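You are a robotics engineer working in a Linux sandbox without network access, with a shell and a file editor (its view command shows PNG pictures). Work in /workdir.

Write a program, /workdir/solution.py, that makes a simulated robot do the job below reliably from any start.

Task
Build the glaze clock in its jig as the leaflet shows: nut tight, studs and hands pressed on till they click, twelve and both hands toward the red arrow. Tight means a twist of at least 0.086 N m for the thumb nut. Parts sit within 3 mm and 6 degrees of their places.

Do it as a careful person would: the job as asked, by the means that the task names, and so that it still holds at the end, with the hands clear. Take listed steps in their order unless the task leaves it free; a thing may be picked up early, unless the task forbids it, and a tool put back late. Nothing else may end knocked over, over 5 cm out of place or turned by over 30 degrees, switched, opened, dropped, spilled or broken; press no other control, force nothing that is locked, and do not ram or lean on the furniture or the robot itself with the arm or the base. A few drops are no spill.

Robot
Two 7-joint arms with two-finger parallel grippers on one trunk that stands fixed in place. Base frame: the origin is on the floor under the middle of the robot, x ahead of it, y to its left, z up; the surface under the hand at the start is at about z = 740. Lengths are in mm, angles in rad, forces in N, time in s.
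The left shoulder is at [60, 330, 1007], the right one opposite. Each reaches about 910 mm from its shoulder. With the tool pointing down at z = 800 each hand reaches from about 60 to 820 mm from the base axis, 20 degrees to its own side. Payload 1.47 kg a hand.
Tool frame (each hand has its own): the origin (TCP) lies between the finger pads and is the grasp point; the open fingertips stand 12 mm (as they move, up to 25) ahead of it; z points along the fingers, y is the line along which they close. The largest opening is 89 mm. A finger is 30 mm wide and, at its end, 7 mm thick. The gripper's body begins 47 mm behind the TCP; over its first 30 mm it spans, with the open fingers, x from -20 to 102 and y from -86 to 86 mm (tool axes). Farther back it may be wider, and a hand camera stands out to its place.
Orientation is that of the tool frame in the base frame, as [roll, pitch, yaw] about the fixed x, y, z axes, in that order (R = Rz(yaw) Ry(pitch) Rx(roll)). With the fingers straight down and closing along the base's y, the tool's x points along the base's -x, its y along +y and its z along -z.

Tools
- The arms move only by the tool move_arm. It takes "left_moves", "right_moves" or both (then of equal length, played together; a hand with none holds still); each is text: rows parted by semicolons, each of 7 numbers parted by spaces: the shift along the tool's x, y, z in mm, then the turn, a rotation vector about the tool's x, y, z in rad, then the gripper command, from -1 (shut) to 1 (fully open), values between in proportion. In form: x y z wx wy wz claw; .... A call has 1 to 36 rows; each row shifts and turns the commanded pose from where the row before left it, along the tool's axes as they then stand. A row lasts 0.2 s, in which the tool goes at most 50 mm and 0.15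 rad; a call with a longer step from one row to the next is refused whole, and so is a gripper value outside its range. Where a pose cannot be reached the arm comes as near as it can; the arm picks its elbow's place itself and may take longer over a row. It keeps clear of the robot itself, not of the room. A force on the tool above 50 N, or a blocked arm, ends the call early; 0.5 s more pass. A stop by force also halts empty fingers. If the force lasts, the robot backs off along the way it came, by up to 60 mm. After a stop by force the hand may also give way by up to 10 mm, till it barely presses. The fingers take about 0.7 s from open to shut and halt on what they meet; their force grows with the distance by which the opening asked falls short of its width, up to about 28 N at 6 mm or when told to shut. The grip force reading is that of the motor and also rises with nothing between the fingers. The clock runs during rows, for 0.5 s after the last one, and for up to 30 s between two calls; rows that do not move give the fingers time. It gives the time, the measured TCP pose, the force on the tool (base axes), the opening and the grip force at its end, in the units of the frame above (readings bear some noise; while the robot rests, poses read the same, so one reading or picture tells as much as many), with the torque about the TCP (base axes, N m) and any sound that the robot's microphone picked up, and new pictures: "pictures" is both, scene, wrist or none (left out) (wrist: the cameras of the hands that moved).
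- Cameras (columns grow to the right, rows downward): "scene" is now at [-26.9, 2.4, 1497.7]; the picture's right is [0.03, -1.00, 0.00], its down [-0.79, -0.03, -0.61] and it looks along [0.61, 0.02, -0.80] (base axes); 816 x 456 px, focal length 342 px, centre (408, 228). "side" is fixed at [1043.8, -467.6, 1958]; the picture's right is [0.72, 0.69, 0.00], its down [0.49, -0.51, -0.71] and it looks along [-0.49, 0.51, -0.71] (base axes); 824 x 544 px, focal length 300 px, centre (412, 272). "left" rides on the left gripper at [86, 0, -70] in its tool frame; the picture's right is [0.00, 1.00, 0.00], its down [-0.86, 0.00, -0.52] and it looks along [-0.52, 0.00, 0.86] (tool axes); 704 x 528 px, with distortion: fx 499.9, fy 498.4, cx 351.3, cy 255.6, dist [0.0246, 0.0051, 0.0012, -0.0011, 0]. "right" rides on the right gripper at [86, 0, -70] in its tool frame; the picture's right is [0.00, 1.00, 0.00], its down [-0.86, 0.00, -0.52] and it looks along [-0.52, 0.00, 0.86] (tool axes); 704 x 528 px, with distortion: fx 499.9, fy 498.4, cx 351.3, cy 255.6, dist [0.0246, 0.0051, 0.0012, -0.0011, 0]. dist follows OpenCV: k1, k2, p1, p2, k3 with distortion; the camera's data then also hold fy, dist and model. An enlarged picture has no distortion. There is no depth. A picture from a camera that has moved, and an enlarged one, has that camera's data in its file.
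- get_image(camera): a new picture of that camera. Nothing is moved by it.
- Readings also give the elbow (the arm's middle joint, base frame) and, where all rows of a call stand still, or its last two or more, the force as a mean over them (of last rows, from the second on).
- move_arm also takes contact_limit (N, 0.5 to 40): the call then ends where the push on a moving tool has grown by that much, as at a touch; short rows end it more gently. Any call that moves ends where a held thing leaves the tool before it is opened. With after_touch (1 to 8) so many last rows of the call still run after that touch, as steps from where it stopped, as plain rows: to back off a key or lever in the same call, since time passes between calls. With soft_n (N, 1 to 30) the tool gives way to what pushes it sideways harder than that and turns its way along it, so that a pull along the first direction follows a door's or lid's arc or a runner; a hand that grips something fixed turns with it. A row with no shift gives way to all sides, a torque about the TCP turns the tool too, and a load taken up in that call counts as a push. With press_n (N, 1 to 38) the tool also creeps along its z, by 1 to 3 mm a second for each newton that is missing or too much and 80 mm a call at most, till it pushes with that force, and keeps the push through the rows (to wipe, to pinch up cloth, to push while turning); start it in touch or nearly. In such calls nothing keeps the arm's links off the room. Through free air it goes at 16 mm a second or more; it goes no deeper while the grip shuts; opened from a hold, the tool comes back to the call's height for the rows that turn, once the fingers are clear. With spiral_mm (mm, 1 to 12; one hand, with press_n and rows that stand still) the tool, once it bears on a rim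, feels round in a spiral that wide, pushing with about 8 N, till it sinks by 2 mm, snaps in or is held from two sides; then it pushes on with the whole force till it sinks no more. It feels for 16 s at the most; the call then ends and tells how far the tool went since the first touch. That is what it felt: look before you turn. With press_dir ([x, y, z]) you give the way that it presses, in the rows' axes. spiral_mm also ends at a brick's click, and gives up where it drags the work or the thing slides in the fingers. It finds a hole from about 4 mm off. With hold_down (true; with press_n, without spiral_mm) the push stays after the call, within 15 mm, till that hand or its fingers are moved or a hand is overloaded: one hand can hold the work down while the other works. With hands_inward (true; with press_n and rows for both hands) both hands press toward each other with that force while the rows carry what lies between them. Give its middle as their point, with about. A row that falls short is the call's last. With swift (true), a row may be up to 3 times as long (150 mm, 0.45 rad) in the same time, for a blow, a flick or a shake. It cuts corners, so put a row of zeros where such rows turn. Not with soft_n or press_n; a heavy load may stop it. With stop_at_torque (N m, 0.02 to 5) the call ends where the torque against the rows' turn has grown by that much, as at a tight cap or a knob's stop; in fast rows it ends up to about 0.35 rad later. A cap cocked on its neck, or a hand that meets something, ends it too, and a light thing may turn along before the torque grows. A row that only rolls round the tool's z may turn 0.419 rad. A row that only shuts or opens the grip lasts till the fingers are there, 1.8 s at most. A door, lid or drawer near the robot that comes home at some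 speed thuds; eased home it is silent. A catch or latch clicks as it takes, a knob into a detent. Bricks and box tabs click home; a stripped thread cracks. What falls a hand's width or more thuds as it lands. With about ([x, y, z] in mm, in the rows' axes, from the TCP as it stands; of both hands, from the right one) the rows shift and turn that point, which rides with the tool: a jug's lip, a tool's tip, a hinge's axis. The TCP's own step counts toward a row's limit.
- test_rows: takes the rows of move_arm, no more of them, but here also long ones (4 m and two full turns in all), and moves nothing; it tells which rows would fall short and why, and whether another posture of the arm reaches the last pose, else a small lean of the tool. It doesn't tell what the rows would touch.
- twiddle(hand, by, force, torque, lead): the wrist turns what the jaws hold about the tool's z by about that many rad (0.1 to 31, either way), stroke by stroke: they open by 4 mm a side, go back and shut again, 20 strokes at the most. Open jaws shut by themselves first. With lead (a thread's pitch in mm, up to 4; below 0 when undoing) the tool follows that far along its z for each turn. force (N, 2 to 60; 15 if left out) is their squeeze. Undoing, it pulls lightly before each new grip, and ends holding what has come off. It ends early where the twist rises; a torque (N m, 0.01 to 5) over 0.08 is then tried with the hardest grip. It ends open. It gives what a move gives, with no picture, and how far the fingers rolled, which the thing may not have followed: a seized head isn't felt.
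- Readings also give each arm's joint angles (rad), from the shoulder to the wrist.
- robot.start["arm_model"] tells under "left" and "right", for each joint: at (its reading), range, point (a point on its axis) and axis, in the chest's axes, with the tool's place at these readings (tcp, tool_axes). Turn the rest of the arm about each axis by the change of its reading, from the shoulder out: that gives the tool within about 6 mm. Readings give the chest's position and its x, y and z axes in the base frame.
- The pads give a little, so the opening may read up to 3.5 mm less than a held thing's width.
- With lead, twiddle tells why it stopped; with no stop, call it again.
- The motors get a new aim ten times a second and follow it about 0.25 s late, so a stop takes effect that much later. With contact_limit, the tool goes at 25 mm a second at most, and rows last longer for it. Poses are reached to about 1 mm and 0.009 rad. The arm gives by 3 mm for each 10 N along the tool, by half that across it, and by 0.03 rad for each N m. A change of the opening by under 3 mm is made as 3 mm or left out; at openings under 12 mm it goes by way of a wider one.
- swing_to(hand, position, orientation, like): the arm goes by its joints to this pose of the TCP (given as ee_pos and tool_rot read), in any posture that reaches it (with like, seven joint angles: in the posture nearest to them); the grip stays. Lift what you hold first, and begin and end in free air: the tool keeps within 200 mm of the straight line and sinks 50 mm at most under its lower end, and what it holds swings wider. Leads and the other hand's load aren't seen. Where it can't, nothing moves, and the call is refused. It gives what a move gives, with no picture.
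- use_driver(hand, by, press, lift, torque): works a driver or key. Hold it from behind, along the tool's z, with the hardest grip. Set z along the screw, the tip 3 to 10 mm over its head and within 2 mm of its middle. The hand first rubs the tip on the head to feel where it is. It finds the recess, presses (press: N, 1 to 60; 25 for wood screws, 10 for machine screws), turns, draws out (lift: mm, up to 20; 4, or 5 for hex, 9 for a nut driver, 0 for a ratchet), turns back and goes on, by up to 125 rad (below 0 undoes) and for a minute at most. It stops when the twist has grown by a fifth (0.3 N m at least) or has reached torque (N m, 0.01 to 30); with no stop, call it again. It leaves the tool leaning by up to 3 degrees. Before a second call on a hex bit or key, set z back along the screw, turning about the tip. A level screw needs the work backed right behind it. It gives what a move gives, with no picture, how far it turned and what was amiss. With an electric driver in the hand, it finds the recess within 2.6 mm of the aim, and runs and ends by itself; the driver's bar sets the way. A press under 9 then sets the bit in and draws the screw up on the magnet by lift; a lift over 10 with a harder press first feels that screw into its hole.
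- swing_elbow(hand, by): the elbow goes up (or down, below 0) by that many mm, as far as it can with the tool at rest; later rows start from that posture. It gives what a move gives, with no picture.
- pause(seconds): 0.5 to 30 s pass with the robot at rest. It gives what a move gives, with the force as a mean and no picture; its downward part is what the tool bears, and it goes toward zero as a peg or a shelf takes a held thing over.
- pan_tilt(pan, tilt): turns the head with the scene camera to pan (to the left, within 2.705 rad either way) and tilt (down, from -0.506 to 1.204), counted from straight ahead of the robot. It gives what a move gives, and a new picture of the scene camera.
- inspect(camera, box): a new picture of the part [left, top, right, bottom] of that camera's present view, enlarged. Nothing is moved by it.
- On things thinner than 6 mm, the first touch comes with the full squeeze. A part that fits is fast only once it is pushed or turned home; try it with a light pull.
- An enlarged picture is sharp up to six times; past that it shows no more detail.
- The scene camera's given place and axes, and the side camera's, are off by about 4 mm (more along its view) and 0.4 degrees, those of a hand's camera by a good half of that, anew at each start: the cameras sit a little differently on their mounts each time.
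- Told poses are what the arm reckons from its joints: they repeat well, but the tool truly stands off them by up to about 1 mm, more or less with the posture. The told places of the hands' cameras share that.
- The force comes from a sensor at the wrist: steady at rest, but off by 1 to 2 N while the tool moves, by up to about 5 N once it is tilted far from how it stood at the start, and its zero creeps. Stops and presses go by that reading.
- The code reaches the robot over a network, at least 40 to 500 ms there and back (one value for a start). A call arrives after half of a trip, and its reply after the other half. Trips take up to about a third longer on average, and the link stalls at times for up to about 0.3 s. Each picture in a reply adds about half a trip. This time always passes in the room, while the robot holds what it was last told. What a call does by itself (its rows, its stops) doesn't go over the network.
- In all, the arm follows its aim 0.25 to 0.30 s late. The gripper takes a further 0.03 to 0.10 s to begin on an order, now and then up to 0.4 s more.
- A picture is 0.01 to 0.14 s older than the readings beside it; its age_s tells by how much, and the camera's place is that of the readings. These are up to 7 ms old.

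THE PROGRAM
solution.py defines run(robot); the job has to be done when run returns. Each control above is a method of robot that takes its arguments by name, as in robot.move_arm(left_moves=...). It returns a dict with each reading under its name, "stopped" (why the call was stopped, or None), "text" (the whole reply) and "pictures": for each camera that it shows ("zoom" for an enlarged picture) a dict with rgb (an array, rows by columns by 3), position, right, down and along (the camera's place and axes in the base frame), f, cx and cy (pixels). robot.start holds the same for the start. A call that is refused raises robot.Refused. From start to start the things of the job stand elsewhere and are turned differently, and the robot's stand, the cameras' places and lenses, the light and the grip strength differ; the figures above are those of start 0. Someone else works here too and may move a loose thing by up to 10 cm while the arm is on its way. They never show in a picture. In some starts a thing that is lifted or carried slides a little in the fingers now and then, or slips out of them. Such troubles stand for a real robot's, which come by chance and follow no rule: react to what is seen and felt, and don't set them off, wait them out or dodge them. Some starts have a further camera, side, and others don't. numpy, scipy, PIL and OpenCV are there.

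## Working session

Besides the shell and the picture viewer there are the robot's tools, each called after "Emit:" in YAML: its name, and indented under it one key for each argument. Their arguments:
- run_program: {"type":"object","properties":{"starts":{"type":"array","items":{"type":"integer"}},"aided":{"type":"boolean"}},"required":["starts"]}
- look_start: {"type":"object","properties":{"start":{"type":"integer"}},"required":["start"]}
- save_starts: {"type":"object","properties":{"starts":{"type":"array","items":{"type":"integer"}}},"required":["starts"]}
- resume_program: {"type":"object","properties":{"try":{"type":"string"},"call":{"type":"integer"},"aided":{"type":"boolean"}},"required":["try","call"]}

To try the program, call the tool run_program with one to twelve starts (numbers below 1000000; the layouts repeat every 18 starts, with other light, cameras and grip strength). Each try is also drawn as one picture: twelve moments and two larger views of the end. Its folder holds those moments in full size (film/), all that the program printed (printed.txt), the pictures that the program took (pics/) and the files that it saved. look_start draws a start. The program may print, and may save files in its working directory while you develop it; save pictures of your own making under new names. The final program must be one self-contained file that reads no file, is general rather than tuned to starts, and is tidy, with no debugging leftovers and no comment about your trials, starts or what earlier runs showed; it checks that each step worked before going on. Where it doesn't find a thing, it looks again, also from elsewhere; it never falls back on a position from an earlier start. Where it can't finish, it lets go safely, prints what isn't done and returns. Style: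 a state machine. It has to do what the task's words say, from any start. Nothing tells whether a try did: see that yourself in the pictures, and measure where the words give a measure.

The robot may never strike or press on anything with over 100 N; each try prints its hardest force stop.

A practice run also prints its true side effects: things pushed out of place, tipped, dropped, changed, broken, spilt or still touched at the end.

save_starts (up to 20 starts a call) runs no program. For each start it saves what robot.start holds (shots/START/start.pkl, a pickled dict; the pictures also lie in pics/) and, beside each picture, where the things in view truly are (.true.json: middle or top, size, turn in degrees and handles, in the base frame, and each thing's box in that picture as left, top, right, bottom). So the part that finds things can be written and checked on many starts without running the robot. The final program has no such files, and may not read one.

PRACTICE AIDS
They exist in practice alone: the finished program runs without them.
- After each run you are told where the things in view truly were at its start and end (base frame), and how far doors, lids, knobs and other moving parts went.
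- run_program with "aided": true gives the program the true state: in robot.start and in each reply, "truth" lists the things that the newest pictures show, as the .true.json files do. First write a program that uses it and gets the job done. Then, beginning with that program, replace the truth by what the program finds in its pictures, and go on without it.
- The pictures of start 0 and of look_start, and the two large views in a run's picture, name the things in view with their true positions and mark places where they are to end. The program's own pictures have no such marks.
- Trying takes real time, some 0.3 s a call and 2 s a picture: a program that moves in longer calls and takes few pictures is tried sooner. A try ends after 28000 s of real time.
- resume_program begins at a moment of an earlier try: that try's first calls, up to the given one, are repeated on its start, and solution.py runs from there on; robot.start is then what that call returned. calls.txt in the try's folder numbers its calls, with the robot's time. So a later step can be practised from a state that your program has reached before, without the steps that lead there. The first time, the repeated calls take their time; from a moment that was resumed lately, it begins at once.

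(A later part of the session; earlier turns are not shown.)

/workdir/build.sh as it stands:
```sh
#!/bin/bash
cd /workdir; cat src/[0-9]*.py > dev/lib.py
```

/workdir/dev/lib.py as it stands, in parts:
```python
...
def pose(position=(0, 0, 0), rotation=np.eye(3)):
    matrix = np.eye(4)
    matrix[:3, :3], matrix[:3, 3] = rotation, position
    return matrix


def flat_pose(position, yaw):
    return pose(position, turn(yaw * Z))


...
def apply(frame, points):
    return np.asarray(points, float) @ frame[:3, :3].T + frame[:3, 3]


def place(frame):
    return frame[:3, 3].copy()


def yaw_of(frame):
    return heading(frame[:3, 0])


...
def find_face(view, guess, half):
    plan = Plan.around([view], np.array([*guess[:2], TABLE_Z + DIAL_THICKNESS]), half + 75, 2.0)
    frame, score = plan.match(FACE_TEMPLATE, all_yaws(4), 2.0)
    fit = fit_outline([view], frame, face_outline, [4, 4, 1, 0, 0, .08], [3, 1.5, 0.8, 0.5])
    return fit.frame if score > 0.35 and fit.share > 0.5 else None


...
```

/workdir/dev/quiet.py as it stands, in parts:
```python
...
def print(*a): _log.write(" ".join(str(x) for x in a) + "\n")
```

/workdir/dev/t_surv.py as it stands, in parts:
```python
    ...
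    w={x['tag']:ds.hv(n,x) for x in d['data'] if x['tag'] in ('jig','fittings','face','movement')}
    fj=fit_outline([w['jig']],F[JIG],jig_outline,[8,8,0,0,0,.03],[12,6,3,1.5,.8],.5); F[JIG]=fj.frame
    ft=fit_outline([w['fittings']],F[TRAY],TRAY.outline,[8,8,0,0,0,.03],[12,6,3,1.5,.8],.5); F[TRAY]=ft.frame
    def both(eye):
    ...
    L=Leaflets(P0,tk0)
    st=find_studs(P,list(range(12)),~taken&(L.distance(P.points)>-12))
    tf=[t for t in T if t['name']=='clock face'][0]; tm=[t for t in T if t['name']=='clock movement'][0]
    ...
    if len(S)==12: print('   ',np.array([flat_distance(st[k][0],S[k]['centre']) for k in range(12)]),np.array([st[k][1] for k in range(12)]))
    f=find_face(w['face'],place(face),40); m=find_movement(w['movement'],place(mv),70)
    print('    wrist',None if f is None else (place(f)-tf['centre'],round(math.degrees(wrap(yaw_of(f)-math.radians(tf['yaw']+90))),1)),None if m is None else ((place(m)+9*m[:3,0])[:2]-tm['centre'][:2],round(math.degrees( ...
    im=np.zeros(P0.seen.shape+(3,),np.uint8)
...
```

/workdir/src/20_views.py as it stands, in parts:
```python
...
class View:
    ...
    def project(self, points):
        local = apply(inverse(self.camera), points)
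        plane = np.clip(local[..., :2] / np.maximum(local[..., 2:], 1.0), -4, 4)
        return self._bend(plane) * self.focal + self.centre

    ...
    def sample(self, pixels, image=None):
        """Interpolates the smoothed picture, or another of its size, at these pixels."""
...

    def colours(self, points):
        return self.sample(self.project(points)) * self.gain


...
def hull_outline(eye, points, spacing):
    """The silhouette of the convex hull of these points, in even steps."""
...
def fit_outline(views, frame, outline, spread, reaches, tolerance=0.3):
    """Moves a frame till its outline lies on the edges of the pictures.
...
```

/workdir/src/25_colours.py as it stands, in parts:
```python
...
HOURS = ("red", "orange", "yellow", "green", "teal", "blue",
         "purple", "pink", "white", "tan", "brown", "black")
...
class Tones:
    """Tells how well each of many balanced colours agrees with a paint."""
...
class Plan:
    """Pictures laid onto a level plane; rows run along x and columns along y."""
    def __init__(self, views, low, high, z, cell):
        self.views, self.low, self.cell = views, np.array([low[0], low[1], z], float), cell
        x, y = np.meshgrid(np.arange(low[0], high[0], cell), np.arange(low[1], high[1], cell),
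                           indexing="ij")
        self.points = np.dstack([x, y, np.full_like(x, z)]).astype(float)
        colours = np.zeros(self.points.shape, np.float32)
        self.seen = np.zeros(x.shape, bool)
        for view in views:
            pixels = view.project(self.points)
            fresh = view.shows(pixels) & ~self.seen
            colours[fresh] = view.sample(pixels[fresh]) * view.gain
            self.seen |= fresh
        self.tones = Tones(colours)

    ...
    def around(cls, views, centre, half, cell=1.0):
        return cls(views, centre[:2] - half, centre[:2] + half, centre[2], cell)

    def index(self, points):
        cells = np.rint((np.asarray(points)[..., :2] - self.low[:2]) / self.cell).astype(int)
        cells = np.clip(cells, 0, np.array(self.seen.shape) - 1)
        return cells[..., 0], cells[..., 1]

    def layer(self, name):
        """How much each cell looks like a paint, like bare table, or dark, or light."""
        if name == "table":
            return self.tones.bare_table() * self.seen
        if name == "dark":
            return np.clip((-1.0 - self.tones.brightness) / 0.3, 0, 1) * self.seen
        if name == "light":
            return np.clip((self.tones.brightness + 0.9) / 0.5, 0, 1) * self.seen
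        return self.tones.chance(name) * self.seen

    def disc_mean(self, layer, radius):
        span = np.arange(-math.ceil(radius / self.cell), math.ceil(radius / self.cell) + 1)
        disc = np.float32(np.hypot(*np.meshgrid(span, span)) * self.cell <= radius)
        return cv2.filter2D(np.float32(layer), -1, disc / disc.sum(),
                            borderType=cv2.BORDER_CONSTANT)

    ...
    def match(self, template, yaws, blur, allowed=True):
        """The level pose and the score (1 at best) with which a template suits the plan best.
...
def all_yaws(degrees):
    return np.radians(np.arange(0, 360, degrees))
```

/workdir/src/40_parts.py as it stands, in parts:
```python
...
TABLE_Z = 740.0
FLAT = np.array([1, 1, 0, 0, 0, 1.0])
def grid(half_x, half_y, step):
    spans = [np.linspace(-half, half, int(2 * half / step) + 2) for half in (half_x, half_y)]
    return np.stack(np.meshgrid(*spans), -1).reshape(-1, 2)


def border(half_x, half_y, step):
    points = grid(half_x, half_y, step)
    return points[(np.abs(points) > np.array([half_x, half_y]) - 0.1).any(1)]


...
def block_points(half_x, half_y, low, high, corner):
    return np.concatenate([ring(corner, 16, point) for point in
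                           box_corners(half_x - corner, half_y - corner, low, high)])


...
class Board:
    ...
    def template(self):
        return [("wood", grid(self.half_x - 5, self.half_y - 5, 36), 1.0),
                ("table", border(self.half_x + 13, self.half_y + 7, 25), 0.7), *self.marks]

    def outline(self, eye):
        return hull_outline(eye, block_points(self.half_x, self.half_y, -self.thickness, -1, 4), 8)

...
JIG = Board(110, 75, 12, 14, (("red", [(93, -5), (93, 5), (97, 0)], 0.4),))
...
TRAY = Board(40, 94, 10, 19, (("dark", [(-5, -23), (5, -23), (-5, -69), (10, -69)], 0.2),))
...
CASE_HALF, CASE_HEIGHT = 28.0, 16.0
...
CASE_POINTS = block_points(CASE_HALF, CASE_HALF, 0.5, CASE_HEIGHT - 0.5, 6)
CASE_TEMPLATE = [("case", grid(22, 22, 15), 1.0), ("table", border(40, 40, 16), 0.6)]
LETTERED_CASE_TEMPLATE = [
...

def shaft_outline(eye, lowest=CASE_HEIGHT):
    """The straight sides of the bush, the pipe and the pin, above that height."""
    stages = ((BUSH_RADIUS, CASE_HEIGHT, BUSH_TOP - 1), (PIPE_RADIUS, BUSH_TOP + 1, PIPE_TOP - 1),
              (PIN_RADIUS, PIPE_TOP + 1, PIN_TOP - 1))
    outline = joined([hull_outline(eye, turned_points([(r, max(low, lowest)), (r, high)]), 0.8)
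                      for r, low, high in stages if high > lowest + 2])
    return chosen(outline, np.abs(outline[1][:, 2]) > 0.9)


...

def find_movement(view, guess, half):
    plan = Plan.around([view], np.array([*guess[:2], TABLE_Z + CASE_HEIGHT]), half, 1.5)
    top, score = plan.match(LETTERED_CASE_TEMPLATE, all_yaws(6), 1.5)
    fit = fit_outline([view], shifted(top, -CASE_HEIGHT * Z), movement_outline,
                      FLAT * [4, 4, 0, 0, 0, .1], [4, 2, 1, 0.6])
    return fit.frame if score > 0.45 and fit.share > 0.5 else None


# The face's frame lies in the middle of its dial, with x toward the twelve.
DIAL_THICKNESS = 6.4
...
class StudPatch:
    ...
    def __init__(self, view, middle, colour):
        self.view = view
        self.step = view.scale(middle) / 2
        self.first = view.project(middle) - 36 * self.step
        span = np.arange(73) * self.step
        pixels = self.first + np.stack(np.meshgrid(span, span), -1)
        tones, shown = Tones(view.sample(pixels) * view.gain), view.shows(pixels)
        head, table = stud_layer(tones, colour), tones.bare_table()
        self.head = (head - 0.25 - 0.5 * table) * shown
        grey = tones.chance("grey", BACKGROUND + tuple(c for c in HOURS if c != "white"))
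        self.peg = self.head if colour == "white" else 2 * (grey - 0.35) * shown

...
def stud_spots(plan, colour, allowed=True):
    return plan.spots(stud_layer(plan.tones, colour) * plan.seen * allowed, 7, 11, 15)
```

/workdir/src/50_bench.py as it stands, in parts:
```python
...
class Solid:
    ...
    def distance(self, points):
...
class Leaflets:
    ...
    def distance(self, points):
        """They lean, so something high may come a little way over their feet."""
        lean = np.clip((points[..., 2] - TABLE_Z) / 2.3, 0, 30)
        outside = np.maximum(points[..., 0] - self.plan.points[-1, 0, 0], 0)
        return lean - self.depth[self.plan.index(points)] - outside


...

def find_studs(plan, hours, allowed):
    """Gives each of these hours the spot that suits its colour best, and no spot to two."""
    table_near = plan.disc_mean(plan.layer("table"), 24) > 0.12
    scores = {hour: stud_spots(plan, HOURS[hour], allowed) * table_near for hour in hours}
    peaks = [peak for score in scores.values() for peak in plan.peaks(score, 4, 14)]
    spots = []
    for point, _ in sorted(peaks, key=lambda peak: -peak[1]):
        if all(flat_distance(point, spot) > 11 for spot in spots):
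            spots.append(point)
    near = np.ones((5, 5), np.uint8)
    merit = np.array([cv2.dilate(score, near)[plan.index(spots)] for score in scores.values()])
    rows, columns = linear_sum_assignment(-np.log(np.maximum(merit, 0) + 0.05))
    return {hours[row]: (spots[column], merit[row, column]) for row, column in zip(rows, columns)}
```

View /workdir/view/b.png

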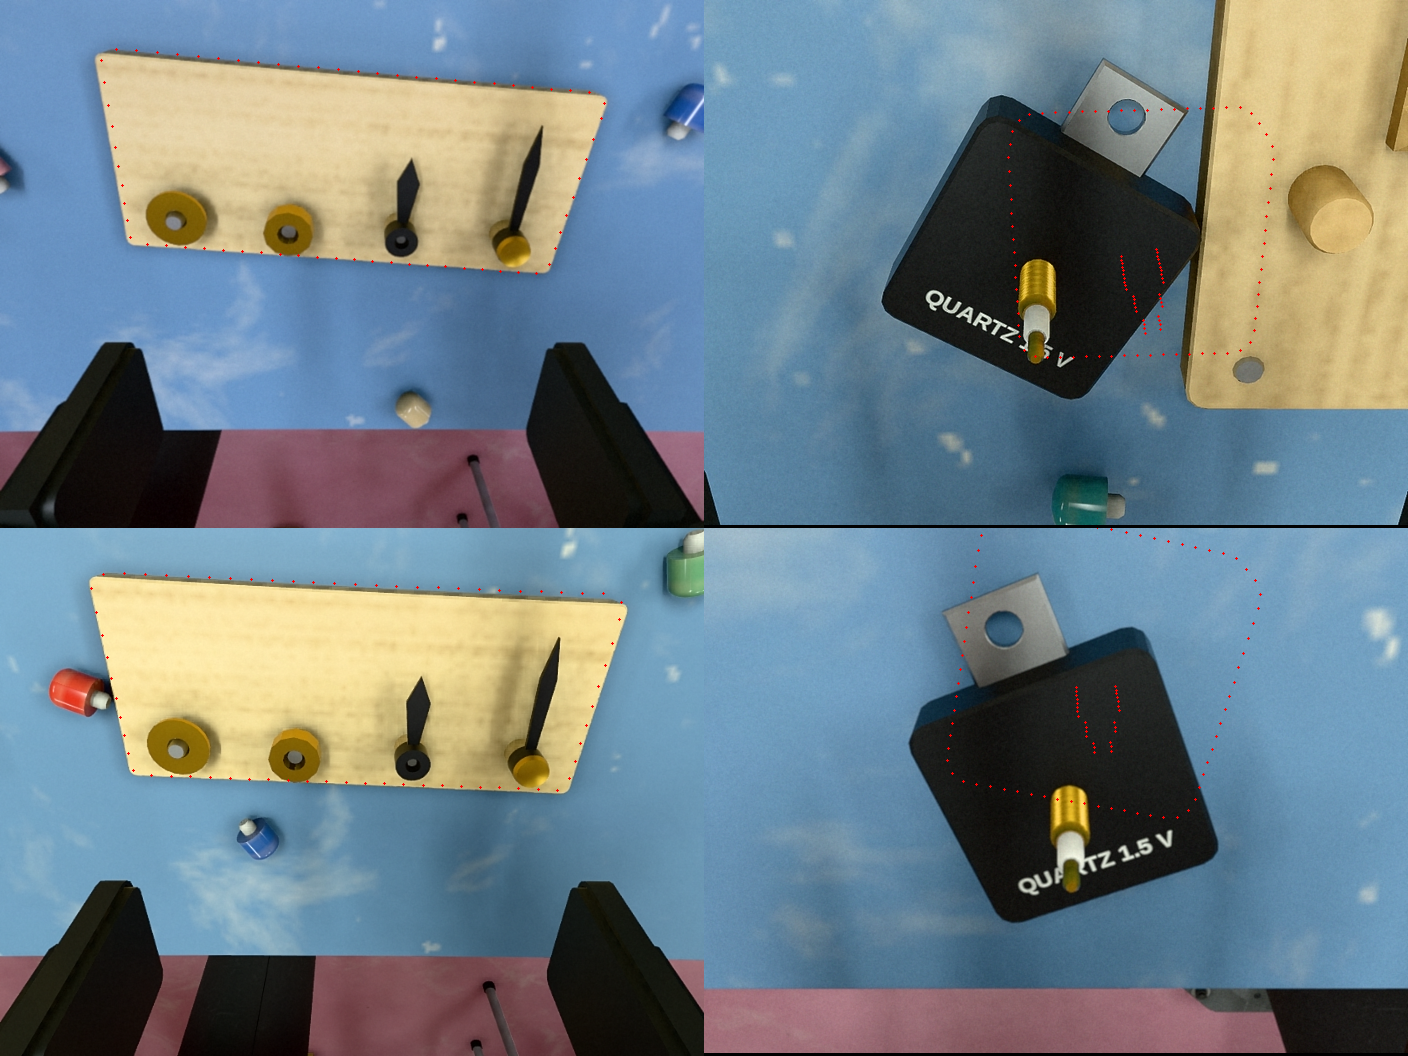

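View /workdir/view/a.png

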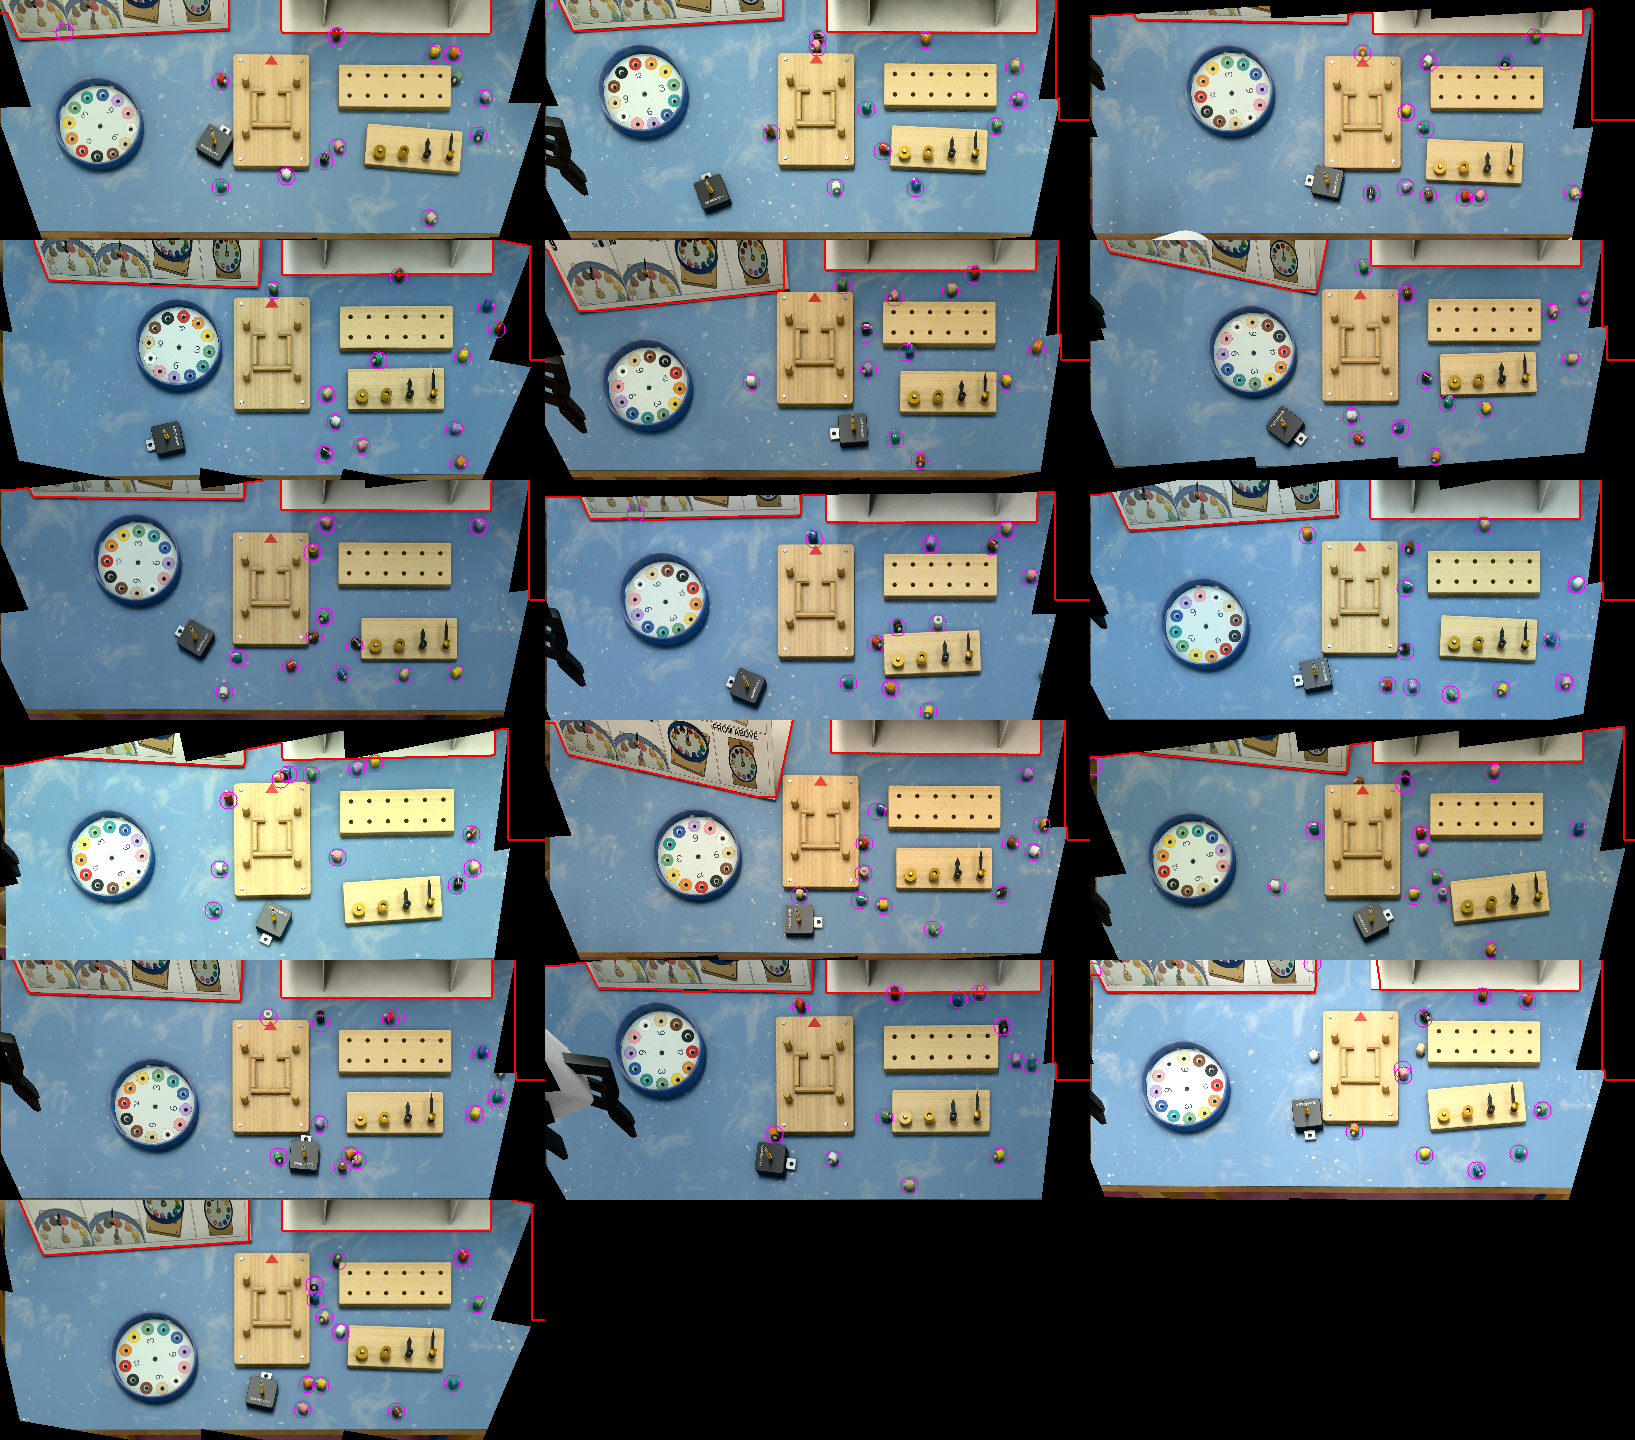

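```bash
cd /workdir; python - <<'E'
s=open('src/40_parts.py').read()
s=s.replace("return hull_outline(eye, block_points(self.half_x, self.half_y, -self.thickness, -1, 4), 8)","return hull_outline(eye, block_points(self.half_x - 0.3, self.half_y - 0.3, -1, -0.5, 4), 8)")
a=s.index('CASE_TEMPLATE = [("case", grid(22'); b=s.index('def shaft_outline')
s=s[:a]+'''CASE_TEMPLATE = [("case", grid(23, 23, 12), 1.0), ("case", border(36, 36, 12), -0.8)]
LETTERING = np.array([(x, y, CASE_HEIGHT) for x in (-19.5, -18, -16.5) for y in range(-18, 19)])


'''+s[b:]
a=s.index('def find_movement'); b=s.index("# The face's frame")
s=s[:a]+'''def find_movement(view, guess, half, floor=TABLE_Z):
    """The movement standing near that place; its lettering lies opposite the hanger."""
    plan = Plan.around([view], np.array([*guess[:2], floor + CASE_HEIGHT - 3]), half + 40, 1.5)
    top, score = plan.match(CASE_TEMPLATE, all_yaws(6)[:15], 1.5)
    fit = fit_outline([view], pose((*top[:2, 3], floor), top[:3, :3]), movement_outline,
                      FLAT * [4, 4, 0, 0, 0, .1], [5, 3, 2, 1, 0.6])
    if score < 0.5 or fit.share < 0.55:
        return None

    def lettering(frame):
        shade = view.colours(apply(frame, LETTERING)).min(1).reshape(3, -1).max(0)
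        return np.sort(shade)[:-10].mean()

    return max((fit.frame @ flat_pose((0, 0, 0), yaw) for yaw in all_yaws(90)), key=lettering)


'''+s[b:]
open('src/40_parts.py','w').write(s)
s=open('src/25_colours.py').read()
s=s.replace('''        """How much each cell looks like a paint, like bare table, or dark, or light."""''','''        """How much each cell looks like a paint, like bare table, or dark."""''')
s=s.replace('''        if name == "light":
            return np.clip((self.tones.brightness + 0.9) / 0.5, 0, 1) * self.seen
''','')
s=s.replace("colours[fresh] = view.sample(pixels[fresh]) * view.gain","colours[fresh] = view.balanced(pixels[fresh])")
open('src/25_colours.py','w').write(s)
s=open('src/20_views.py').read()
s=s.replace('''    def colours(self, points):
        return self.sample(self.project(points)) * self.gain
''','''    def balanced(self, pixels):
        """The true colours at these pixels; what is burnt out counts as white."""
        raw = self.sample(pixels)
        burnt = np.clip((raw.min(-1, keepdims=True) - 195) / 40, 0, 1)
        colours = raw * self.gain
        return (1 - burnt) * colours + burnt * raw * np.max(self.gain)

    def colours(self, points):
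        return self.balanced(self.project(points))
''')
open('src/20_views.py','w').write(s)
s=open('src/40_parts.py').read()
s=s.replace("Tones(view.sample(pixels) * view.gain)","Tones(view.balanced(pixels))")
open('src/40_parts.py','w').write(s)
s=open('src/50_bench.py').read()
s=s.replace('''def find_studs(plan, hours, allowed):''','''def find_studs(plan, hours, allowed, possible):''')
s=s.replace('''    table_near = plan.disc_mean(plan.layer("table"), 24) > 0.12
    scores = {hour: stud_spots(plan, HOURS[hour], allowed) * table_near for hour in hours}''','''    possible = possible & (plan.disc_mean(plan.layer("table"), 24) > 0.12)
    scores = {hour: stud_spots(plan, HOURS[hour], allowed) * possible for hour in hours}''')
open('src/50_bench.py','w').write(s)
s=open('dev/t_surv.py').read()
s=s.replace("~taken&(L.distance(P.points)>-12))","~taken&(L.distance(P.points)>-12),L.distance(P.points)>3)")
s=s.replace("fj=fit_outline([w['jig']],F[JIG],jig_outline,[8,8,0,0,0,.03],[12,6,3,1.5,.8],.5)","F[JIG]=Plan.around([w['jig']],place(F[JIG]),170,2).match(JIG.template(),[0],3)[0]; fj=fit_outline([w['jig']],F[JIG],jig_outline,[8,8,0,0,0,.03],[12,6,3,1.5,.8],.5)")
s=s.replace("ft=fit_outline([w['fittings']],F[TRAY],","F[TRAY]=Plan.around([w['fittings']],place(F[TRAY]),150,2).match(TRAY.template(),[yaw_of(F[TRAY])],3)[0]; ft=fit_outline([w['fittings']],F[TRAY],")
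open('dev/t_surv.py','w').write(s)
E
./build.sh; cd dev; python t_surv.py
```

```text
18 jig [587.5   0.1] -0.03 0.43 0.65 0.58 face [-24.6   1.6] -1 0.75 mv [-30.9  -1. ] 0.76 t 1.2
    [25.5 26.8 28.2 24.1 26.8 23.6 26.7 23.9 27.6 25.3 26.6 30.1] [0.9 0.9 0.9 0.1 0.9 0.8 0.9 0.9 0.8 0.9 0.9 0.9]
    wrist (array([ 0.3,  0.4, -3.3]), -0.4) (array([0.1, 0.7]), 0.2)
19 jig [630.2 100.1] 0.20 0.40 0.83 0.63 face [-37.8  -1.5] 1 0.76 mv [-39.3  -3.3] 0.79 t 1.1
    wrist (array([-0.3,  0.2, -3.5]), 0.1) (array([ 0.3, -0.1]), 0.4)
20 jig [432.4  49.5] 0.19 0.39 0.77 0.61 face [-32.7   0.3] -1 0.71 mv [-35.8   0.1] 0.82 t 1.1
    [30.7 27.2 34.2 29.7 30.2 24.8 32.3 32.2 27.8 27.2 33.7 30.2] [1.  0.6 0.9 0.9 0.7 0.7 0.9 0.9 0.9 0.9 0.9 0.9]
    wrist (array([-0.4, -0.3, -3.4]), 0.4) (array([0.2, 0.3]), -0.0)
21 jig [527.9  -0.2] 0.06 0.40 0.55 0.69 face [-34.6   1.9] -3 0.69 mv [-38.4  -1.3] 0.84 t 1.1
    [ 41.7  36.7  41.2  35.6 679.7  40.8  37.7  37.1  37.1  36.6  39.6  39.1] [0.7 0.9 0.9 0.9 0.2 0.6 1.  1.  1.  1.  0.9 0.8]
    wrist (array([-1. , -0.1, -3.7]), -0.0) (array([-0.7, -0.4]), 0.5)
22 jig [630.9  99.6] 0.08 0.43 0.82 0.63 face [-35.5  -1.7] 2 0.76 mv [-38.1   1.3] 0.81 t 1.1
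    [27.5 31.  32.5 31.5 34.5 36.5 30.7 26.7 33.  28.5 30.  40. ] [0.9 0.9 0.9 0.9 0.8 0.4 0.9 0.9 0.9 0.9 0.9 0.8]
    wrist (array([-0.7,  0.1, -3.3]), 0.2) (array([-0.4,  0.6]), 0.5)
24 jig [408.9  49.6] -0.16 0.32 0.58 0.62 face [-54.   -1.4] -2 0.71 mv [-57.6  -0.5] 0.85 t 1.0
    [ 54.1 211.1  57.5  55.5  58.   56.2  56.   51.5  53.5  55.5  56.   58.1] [0.8 0.1 1.  0.9 0.9 0.8 0.9 0.9 1.  0.9 0.9 0.8]
    wrist (array([-0.6, -0.3, -3.1]), 0.5) (array([-0.9,  0. ]), 0.5)
25 jig [482.6  48.7] 0.05 0.47 0.78 0.62 face [-30.7  -2.4] 2 0.74 mv [-35.2  -2.6] 0.85 t 1.0
    [33.2 29.7 32.2 28.9 34.1 28.8 31.3 31.3 27.7 31.2 28.3 33.7] [0.8 0.6 1.  0.9 0.8 0.6 1.  1.  0.9 0.9 0.9 0.7]
    wrist (array([ 0. , -1.6, -3.9]), 0.2) (array([-0.4, -1.1]), -0.2)
26 jig [633.7  98.6] -0.33 0.29 0.86 0.63 face [-31.4  -0.6] -1 0.71 mv [-34.9  -3.3] 0.83 t 1.1
    [ 28.   29.   23.5  27.4  30.5  32.4  29.4  29.4 622.6  29.4  29.4 710.1] [0.9 0.9 0.6 0.3 0.9 0.6 0.9 1.  0.5 0.9 0.8 0.7]
    wrist (array([ 1.3, -0.5, -3.9]), 0.4) (array([ 1.1, -0.6]), 0.5)
27 jig [526.4  49.6] 0.06 0.44 0.86 0.67 face [-39.7  -0.2] 1 0.75 mv [-41.4   0.6] 0.79 t 1.0
    [35.8 37.7 33.3 34.8 39.3 38.8 37.7 32.7 36.2 35.2 32.2 40.3] [1.  0.9 0.9 0.9 0.8 0.6 1.  0.9 0.9 0.9 0.9 0.9]
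    wrist (array([-1.3, -0.7, -4. ]), -0.2) (array([-0.5,  0.4]), 0.2)
28 jig [533.5  49.7] 0.15 0.34 0.60 0.63 face [-33.6  -1.5] -3 0.62 mv [-35.6  -2.4] 0.77 t 1.0
    [32.6 29.6 31.6 29.6 29.2 30.8 29.6 30.3 28.8 29.6 26.5 33.1] [0.8 0.7 0.9 0.9 0.9 0.6 1.  1.  0.9 0.9 0.8 0.8]
    wrist (array([-0.6,  0.1, -3.9]), -0.2) (array([ 0.1, -0.3]), 0.7)
29 jig [485.6  50.4] -0.09 0.47 0.60 0.74 face [-30.6   0.2] -1 0.75 mv [-31.6   0.2] 0.82 t 1.1
    [25.3 23.7 28.2 24.7 28.8 32.3 26.7 25.6 25.6 29.  24.7 28.7] [0.9 0.7 1.  0.9 0.7 0.4 0.9 0.7 0.9 0.8 0.9 0.8]
    wrist (array([ 0. ,  0.4, -4. ]), -0.3) (array([0.4, 0.2]), -0.1)
30 jig [631.2  47.7] -0.33 0.21 0.77 0.54 face [-31.1  -0.8] -2 0.72 mv [-38.   -2.8] 0.77 t 1.1
    [ 35.1  29.1  36.1  32.1  34.5  31.1  31.1  34.2  31.1  32.1  29.5 622.9] [0.9 0.4 0.9 0.9 0.8 0.5 0.7 0.9 0.9 0.9 0.8 0.8]
    wrist (array([ 1.2, -1.6, -3.5]), -0.1) (array([-0.5, -1.5]), -0.4)
31 jig [534.6 100.3] 0.24 0.46 0.86 0.72 face [-31.9   0.4] 0 0.77 mv [-35.   -0.4] 0.80 t 1.1
    [ 28.   28.   26.4  24.4  26.5  26.1  28.9 245.2  24.1  25.6 682.6  36.4] [0.9 0.8 0.9 0.9 0.9 0.6 1.  0.  0.8 0.9 0.7 0.8]
    wrist (array([ 0.2, -0.4, -3.4]), 0.2) (array([ 0.3, -0. ]), 0.5)
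32 jig [615.5 199.7] -0.02 0.62 0.68 0.86 face [1.  1.2] -1 0.76 mv [-4.3 -1.7] 0.82 t 1.0
    [  0.2   7.2   4.1   4.4   0.7   6.    3.2   3.    4.7   3.7   3.1 753.3] [0.9 0.8 1.  0.9 0.9 0.6 1.  0.9 0.9 1.  0.9 0.7]
    wrist (array([-0.2, -0.1, -3.4]), -0.6) (array([0. , 0.1]), 0.2)
33 jig [561.4  49.2] 0.24 0.30 0.82 0.58 face [-55.8  -0.7] 0 0.68 mv [-58.7  -1.6] 0.72 t 1.1
    [ 52.3  49.4  55.3  48.5  50.8  45.8 368.6  52.8  53.8 255.4  50.3  50.3] [0.9 0.5 0.8 0.9 0.9 0.5 0.  0.8 0.9 0.6 0.9 0.9]
    wrist (array([ 0.9, -0.3, -3.3]), -0.1) (array([-0.3, -0.2]), 0.3)
34 jig [534.9   0. ] 0.01 0.49 0.88 0.64 face [-29.    1.6] -2 0.76 mv [-33.2  -0.3] 0.82 t 1.1
    [34.5 29.6 30.6 31.  32.1 29.7 23.5 30.6 29.5 26.6 27.6 27. ] [0.8 0.8 1.  1.  0.9 0.7 0.9 1.  1.  0.9 0.8 0.8]
    wrist (array([ 1.3,  0.7, -4. ]), -0.3) (array([1.7, 0.2]), -0.2)
```

```bash
cd /workdir/dev; python - <<'E'
s=open('t_surv.py').read()
s=s.replace("F[JIG]=Plan.around([w['jig']],place(F[JIG]),170,2).match(JIG.template(),[0],3)[0];","F[JIG]=pose((round((F[JIG][0,3]-15)/50)*50+15,round(F[JIG][1,3]/50)*50,752));")
s=s.replace("    f=find_face(","    if 0: f=find_face(").replace("    print('    wrist'","    if 0: print('    wrist'")
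open('t_surv.py','w').write(s)
E
python t_surv.py
```

```text
18 jig [615.   0.] -0.04 0.84 0.65 0.94 face [ 2.4 -1.4] -1 0.74 mv [-3.9 -1. ] 0.76 t 1.2
    [4.6 4.1 2.6 6.9 3.6 5.  3.2 5.4 1.5 3.8 2.2 2.2] [0.9 0.9 0.9 0.2 0.9 0.8 0.9 0.9 0.8 0.9 0.9 0.9]
19 jig [665.  100.1] 0.11 0.81 0.83 0.90 face [-1.8 -1.5] 1 0.74 mv [-6.3 -3.3] 0.80 t 1.1
20 jig [464.8  49.6] 0.03 0.78 0.77 0.92 face [0.3 0.3] -1 0.73 mv [-2.8  0.1] 0.82 t 1.0
    [2.9 5.8 2.8 1.8 2.7 7.  3.4 0.7 4.2 4.3 1.4 1.3] [0.9 0.6 0.9 0.9 0.9 0.7 0.9 0.9 0.9 0.9 0.9 0.9]
21 jig [563.4  -0.1] 0.09 0.83 0.55 0.84 face [-1.6 -1.1] 3 0.67 mv [-5.4 -1.3] 0.84 t 1.0
    [3.8 3.9 1.  0.7 3.9 3.1 3.  1.5 1.1 0.9 1.1 1.6] [0.7 0.9 0.9 0.9 0.9 0.6 1.  1.  1.  0.9 0.9 0.8]
22 jig [664.   99.6] 0.04 0.81 0.82 0.96 face [-2.5 -1.7] 2 0.75 mv [-5.1  1.3] 0.81 t 1.0
    [4.1 2.1 2.9 2.  1.5 6.6 4.1 7.3 0.7 3.8 3.1 7.2] [0.9 0.9 0.9 0.9 0.8 0.7 0.9 0.9 0.9 0.9 0.9 0.8]
24 jig [464.   49.6] -0.00 0.83 0.58 0.90 face [-3.  -1.4] -2 0.70 mv [-3.6 -3.5] 0.86 t 1.0
    [3.9 4.9 1.  0.1 2.5 4.6 2.5 5.6 0.5 3.4 0.8 3.3] [0.8 0.8 1.  1.  0.9 0.8 0.9 0.9 1.  0.9 0.9 0.8]
25 jig [514.7  48.6] -0.01 0.78 0.78 0.91 face [-0.7 -2.4] 2 0.75 mv [-2.2 -2.6] 0.84 t 1.0
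    [2.  3.3 0.7 5.  5.5 3.8 2.4 2.9 4.5 1.9 5.6 1.3] [0.8 0.6 1.  0.9 0.8 0.6 0.9 1.  0.9 0.9 0.9 0.8]
26 jig [666.1  99.1] 0.07 0.65 0.86 0.91 face [ 1.6 -0.6] -1 0.73 mv [-1.9 -3.3] 0.83 t 1.0
    [4.3 3.7 6.8 7.9 2.8 4.1 2.1 4.3 5.3 3.3 4.1 6.2] [0.9 0.9 0.9 0.3 0.9 0.6 0.9 1.  0.9 0.9 0.8 0.8]
27 jig [564.1  49.6] 0.05 0.79 0.86 0.90 face [-3.7 -0.2] 1 0.73 mv [-5.4  0.6] 0.79 t 1.0
    [3.3 0.3 6.6 3.6 3.7 5.1 0.3 6.3 2.9 2.4 6.9 3. ] [0.9 0.9 0.9 0.9 0.8 0.6 1.  0.9 0.9 0.9 0.9 0.9]
28 jig [564.3  49.9] 0.26 0.75 0.60 0.86 face [-0.6  1.5] -3 0.64 mv [-5.6 -2.4] 0.78 t 1.0
    [1.8 1.5 1.7 0.4 3.1 3.5 1.1 3.  4.2 1.2 3.8 3.7] [0.8 0.7 0.9 0.9 0.9 0.6 1.  1.  0.9 0.9 0.8 0.9]
29 jig [514.9  50.4] -0.08 0.81 0.60 0.92 face [-0.6  0.2] -1 0.74 mv [-1.6  0.2] 0.81 t 1.0
    [ 5.6  6.1  3.9  4.2  3.4 10.2  2.9  3.   2.9  3.4  4.   1.3] [0.9 0.7 1.  0.9 0.8 0.4 1.  0.7 1.  0.7 0.9 0.9]
30 jig [664.8  47.6] -0.26 0.62 0.77 0.91 face [-1.1 -3.8] -2 0.70 mv [-5.  -2.8] 0.78 t 1.0
    [  0.6   5.6   1.8   4.    4.    1.9   3.9   2.3   3.    2.6   6.6 620.3] [0.9 0.8 0.9 0.9 0.8 0.5 0.7 0.9 0.9 0.9 0.8 0.8]
31 jig [565.  100.3] 0.09 0.81 0.86 0.89 face [1.1 0.4] 0 0.77 mv [-5.  -0.4] 0.80 t 1.0
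    [  2.2   3.5   1.    6.1   1.9   3.5   1.1 256.9   6.2   4.1 752.9   7.9] [1.  0.8 0.9 0.9 0.9 0.6 1.  0.1 0.8 0.9 0.7 0.8]
32 jig [615.5 199.8] -0.01 0.62 0.68 0.87 face [1.  1.2] -1 0.76 mv [-4.3 -1.7] 0.82 t 1.1
    [  0.2   7.2   4.1   4.4   0.7   6.    3.2   3.    4.7   3.7   3.1 752.3] [0.9 0.8 1.  0.9 0.9 0.6 0.9 0.9 0.9 1.  0.9 0.7]
33 jig [615.   48.9] -0.12 0.71 0.82 0.88 face [ 1.2 -0.7] 0 0.67 mv [-4.7 -1.6] 0.71 t 1.0
    [  2.5   3.4   1.3   5.    1.3   5.2 358.2   0.3   1.7 672.1   2.8   2.9] [0.9 0.5 0.8 0.9 0.9 0.6 0.  0.8 0.9 0.3 0.9 0.9]
34 jig [567.3   0. ] -0.04 0.81 0.88 0.85 face [4.  1.6] -2 0.77 mv [-3.2 -0.3] 0.82 t 1.0
    [3.2 4.1 3.1 2.2 3.6 3.5 8.  3.1 2.6 6.9 5.4 7.5] [0.8 0.8 1.  1.  0.9 0.7 0.9 1.  1.  0.9 0.8 0.8]
```

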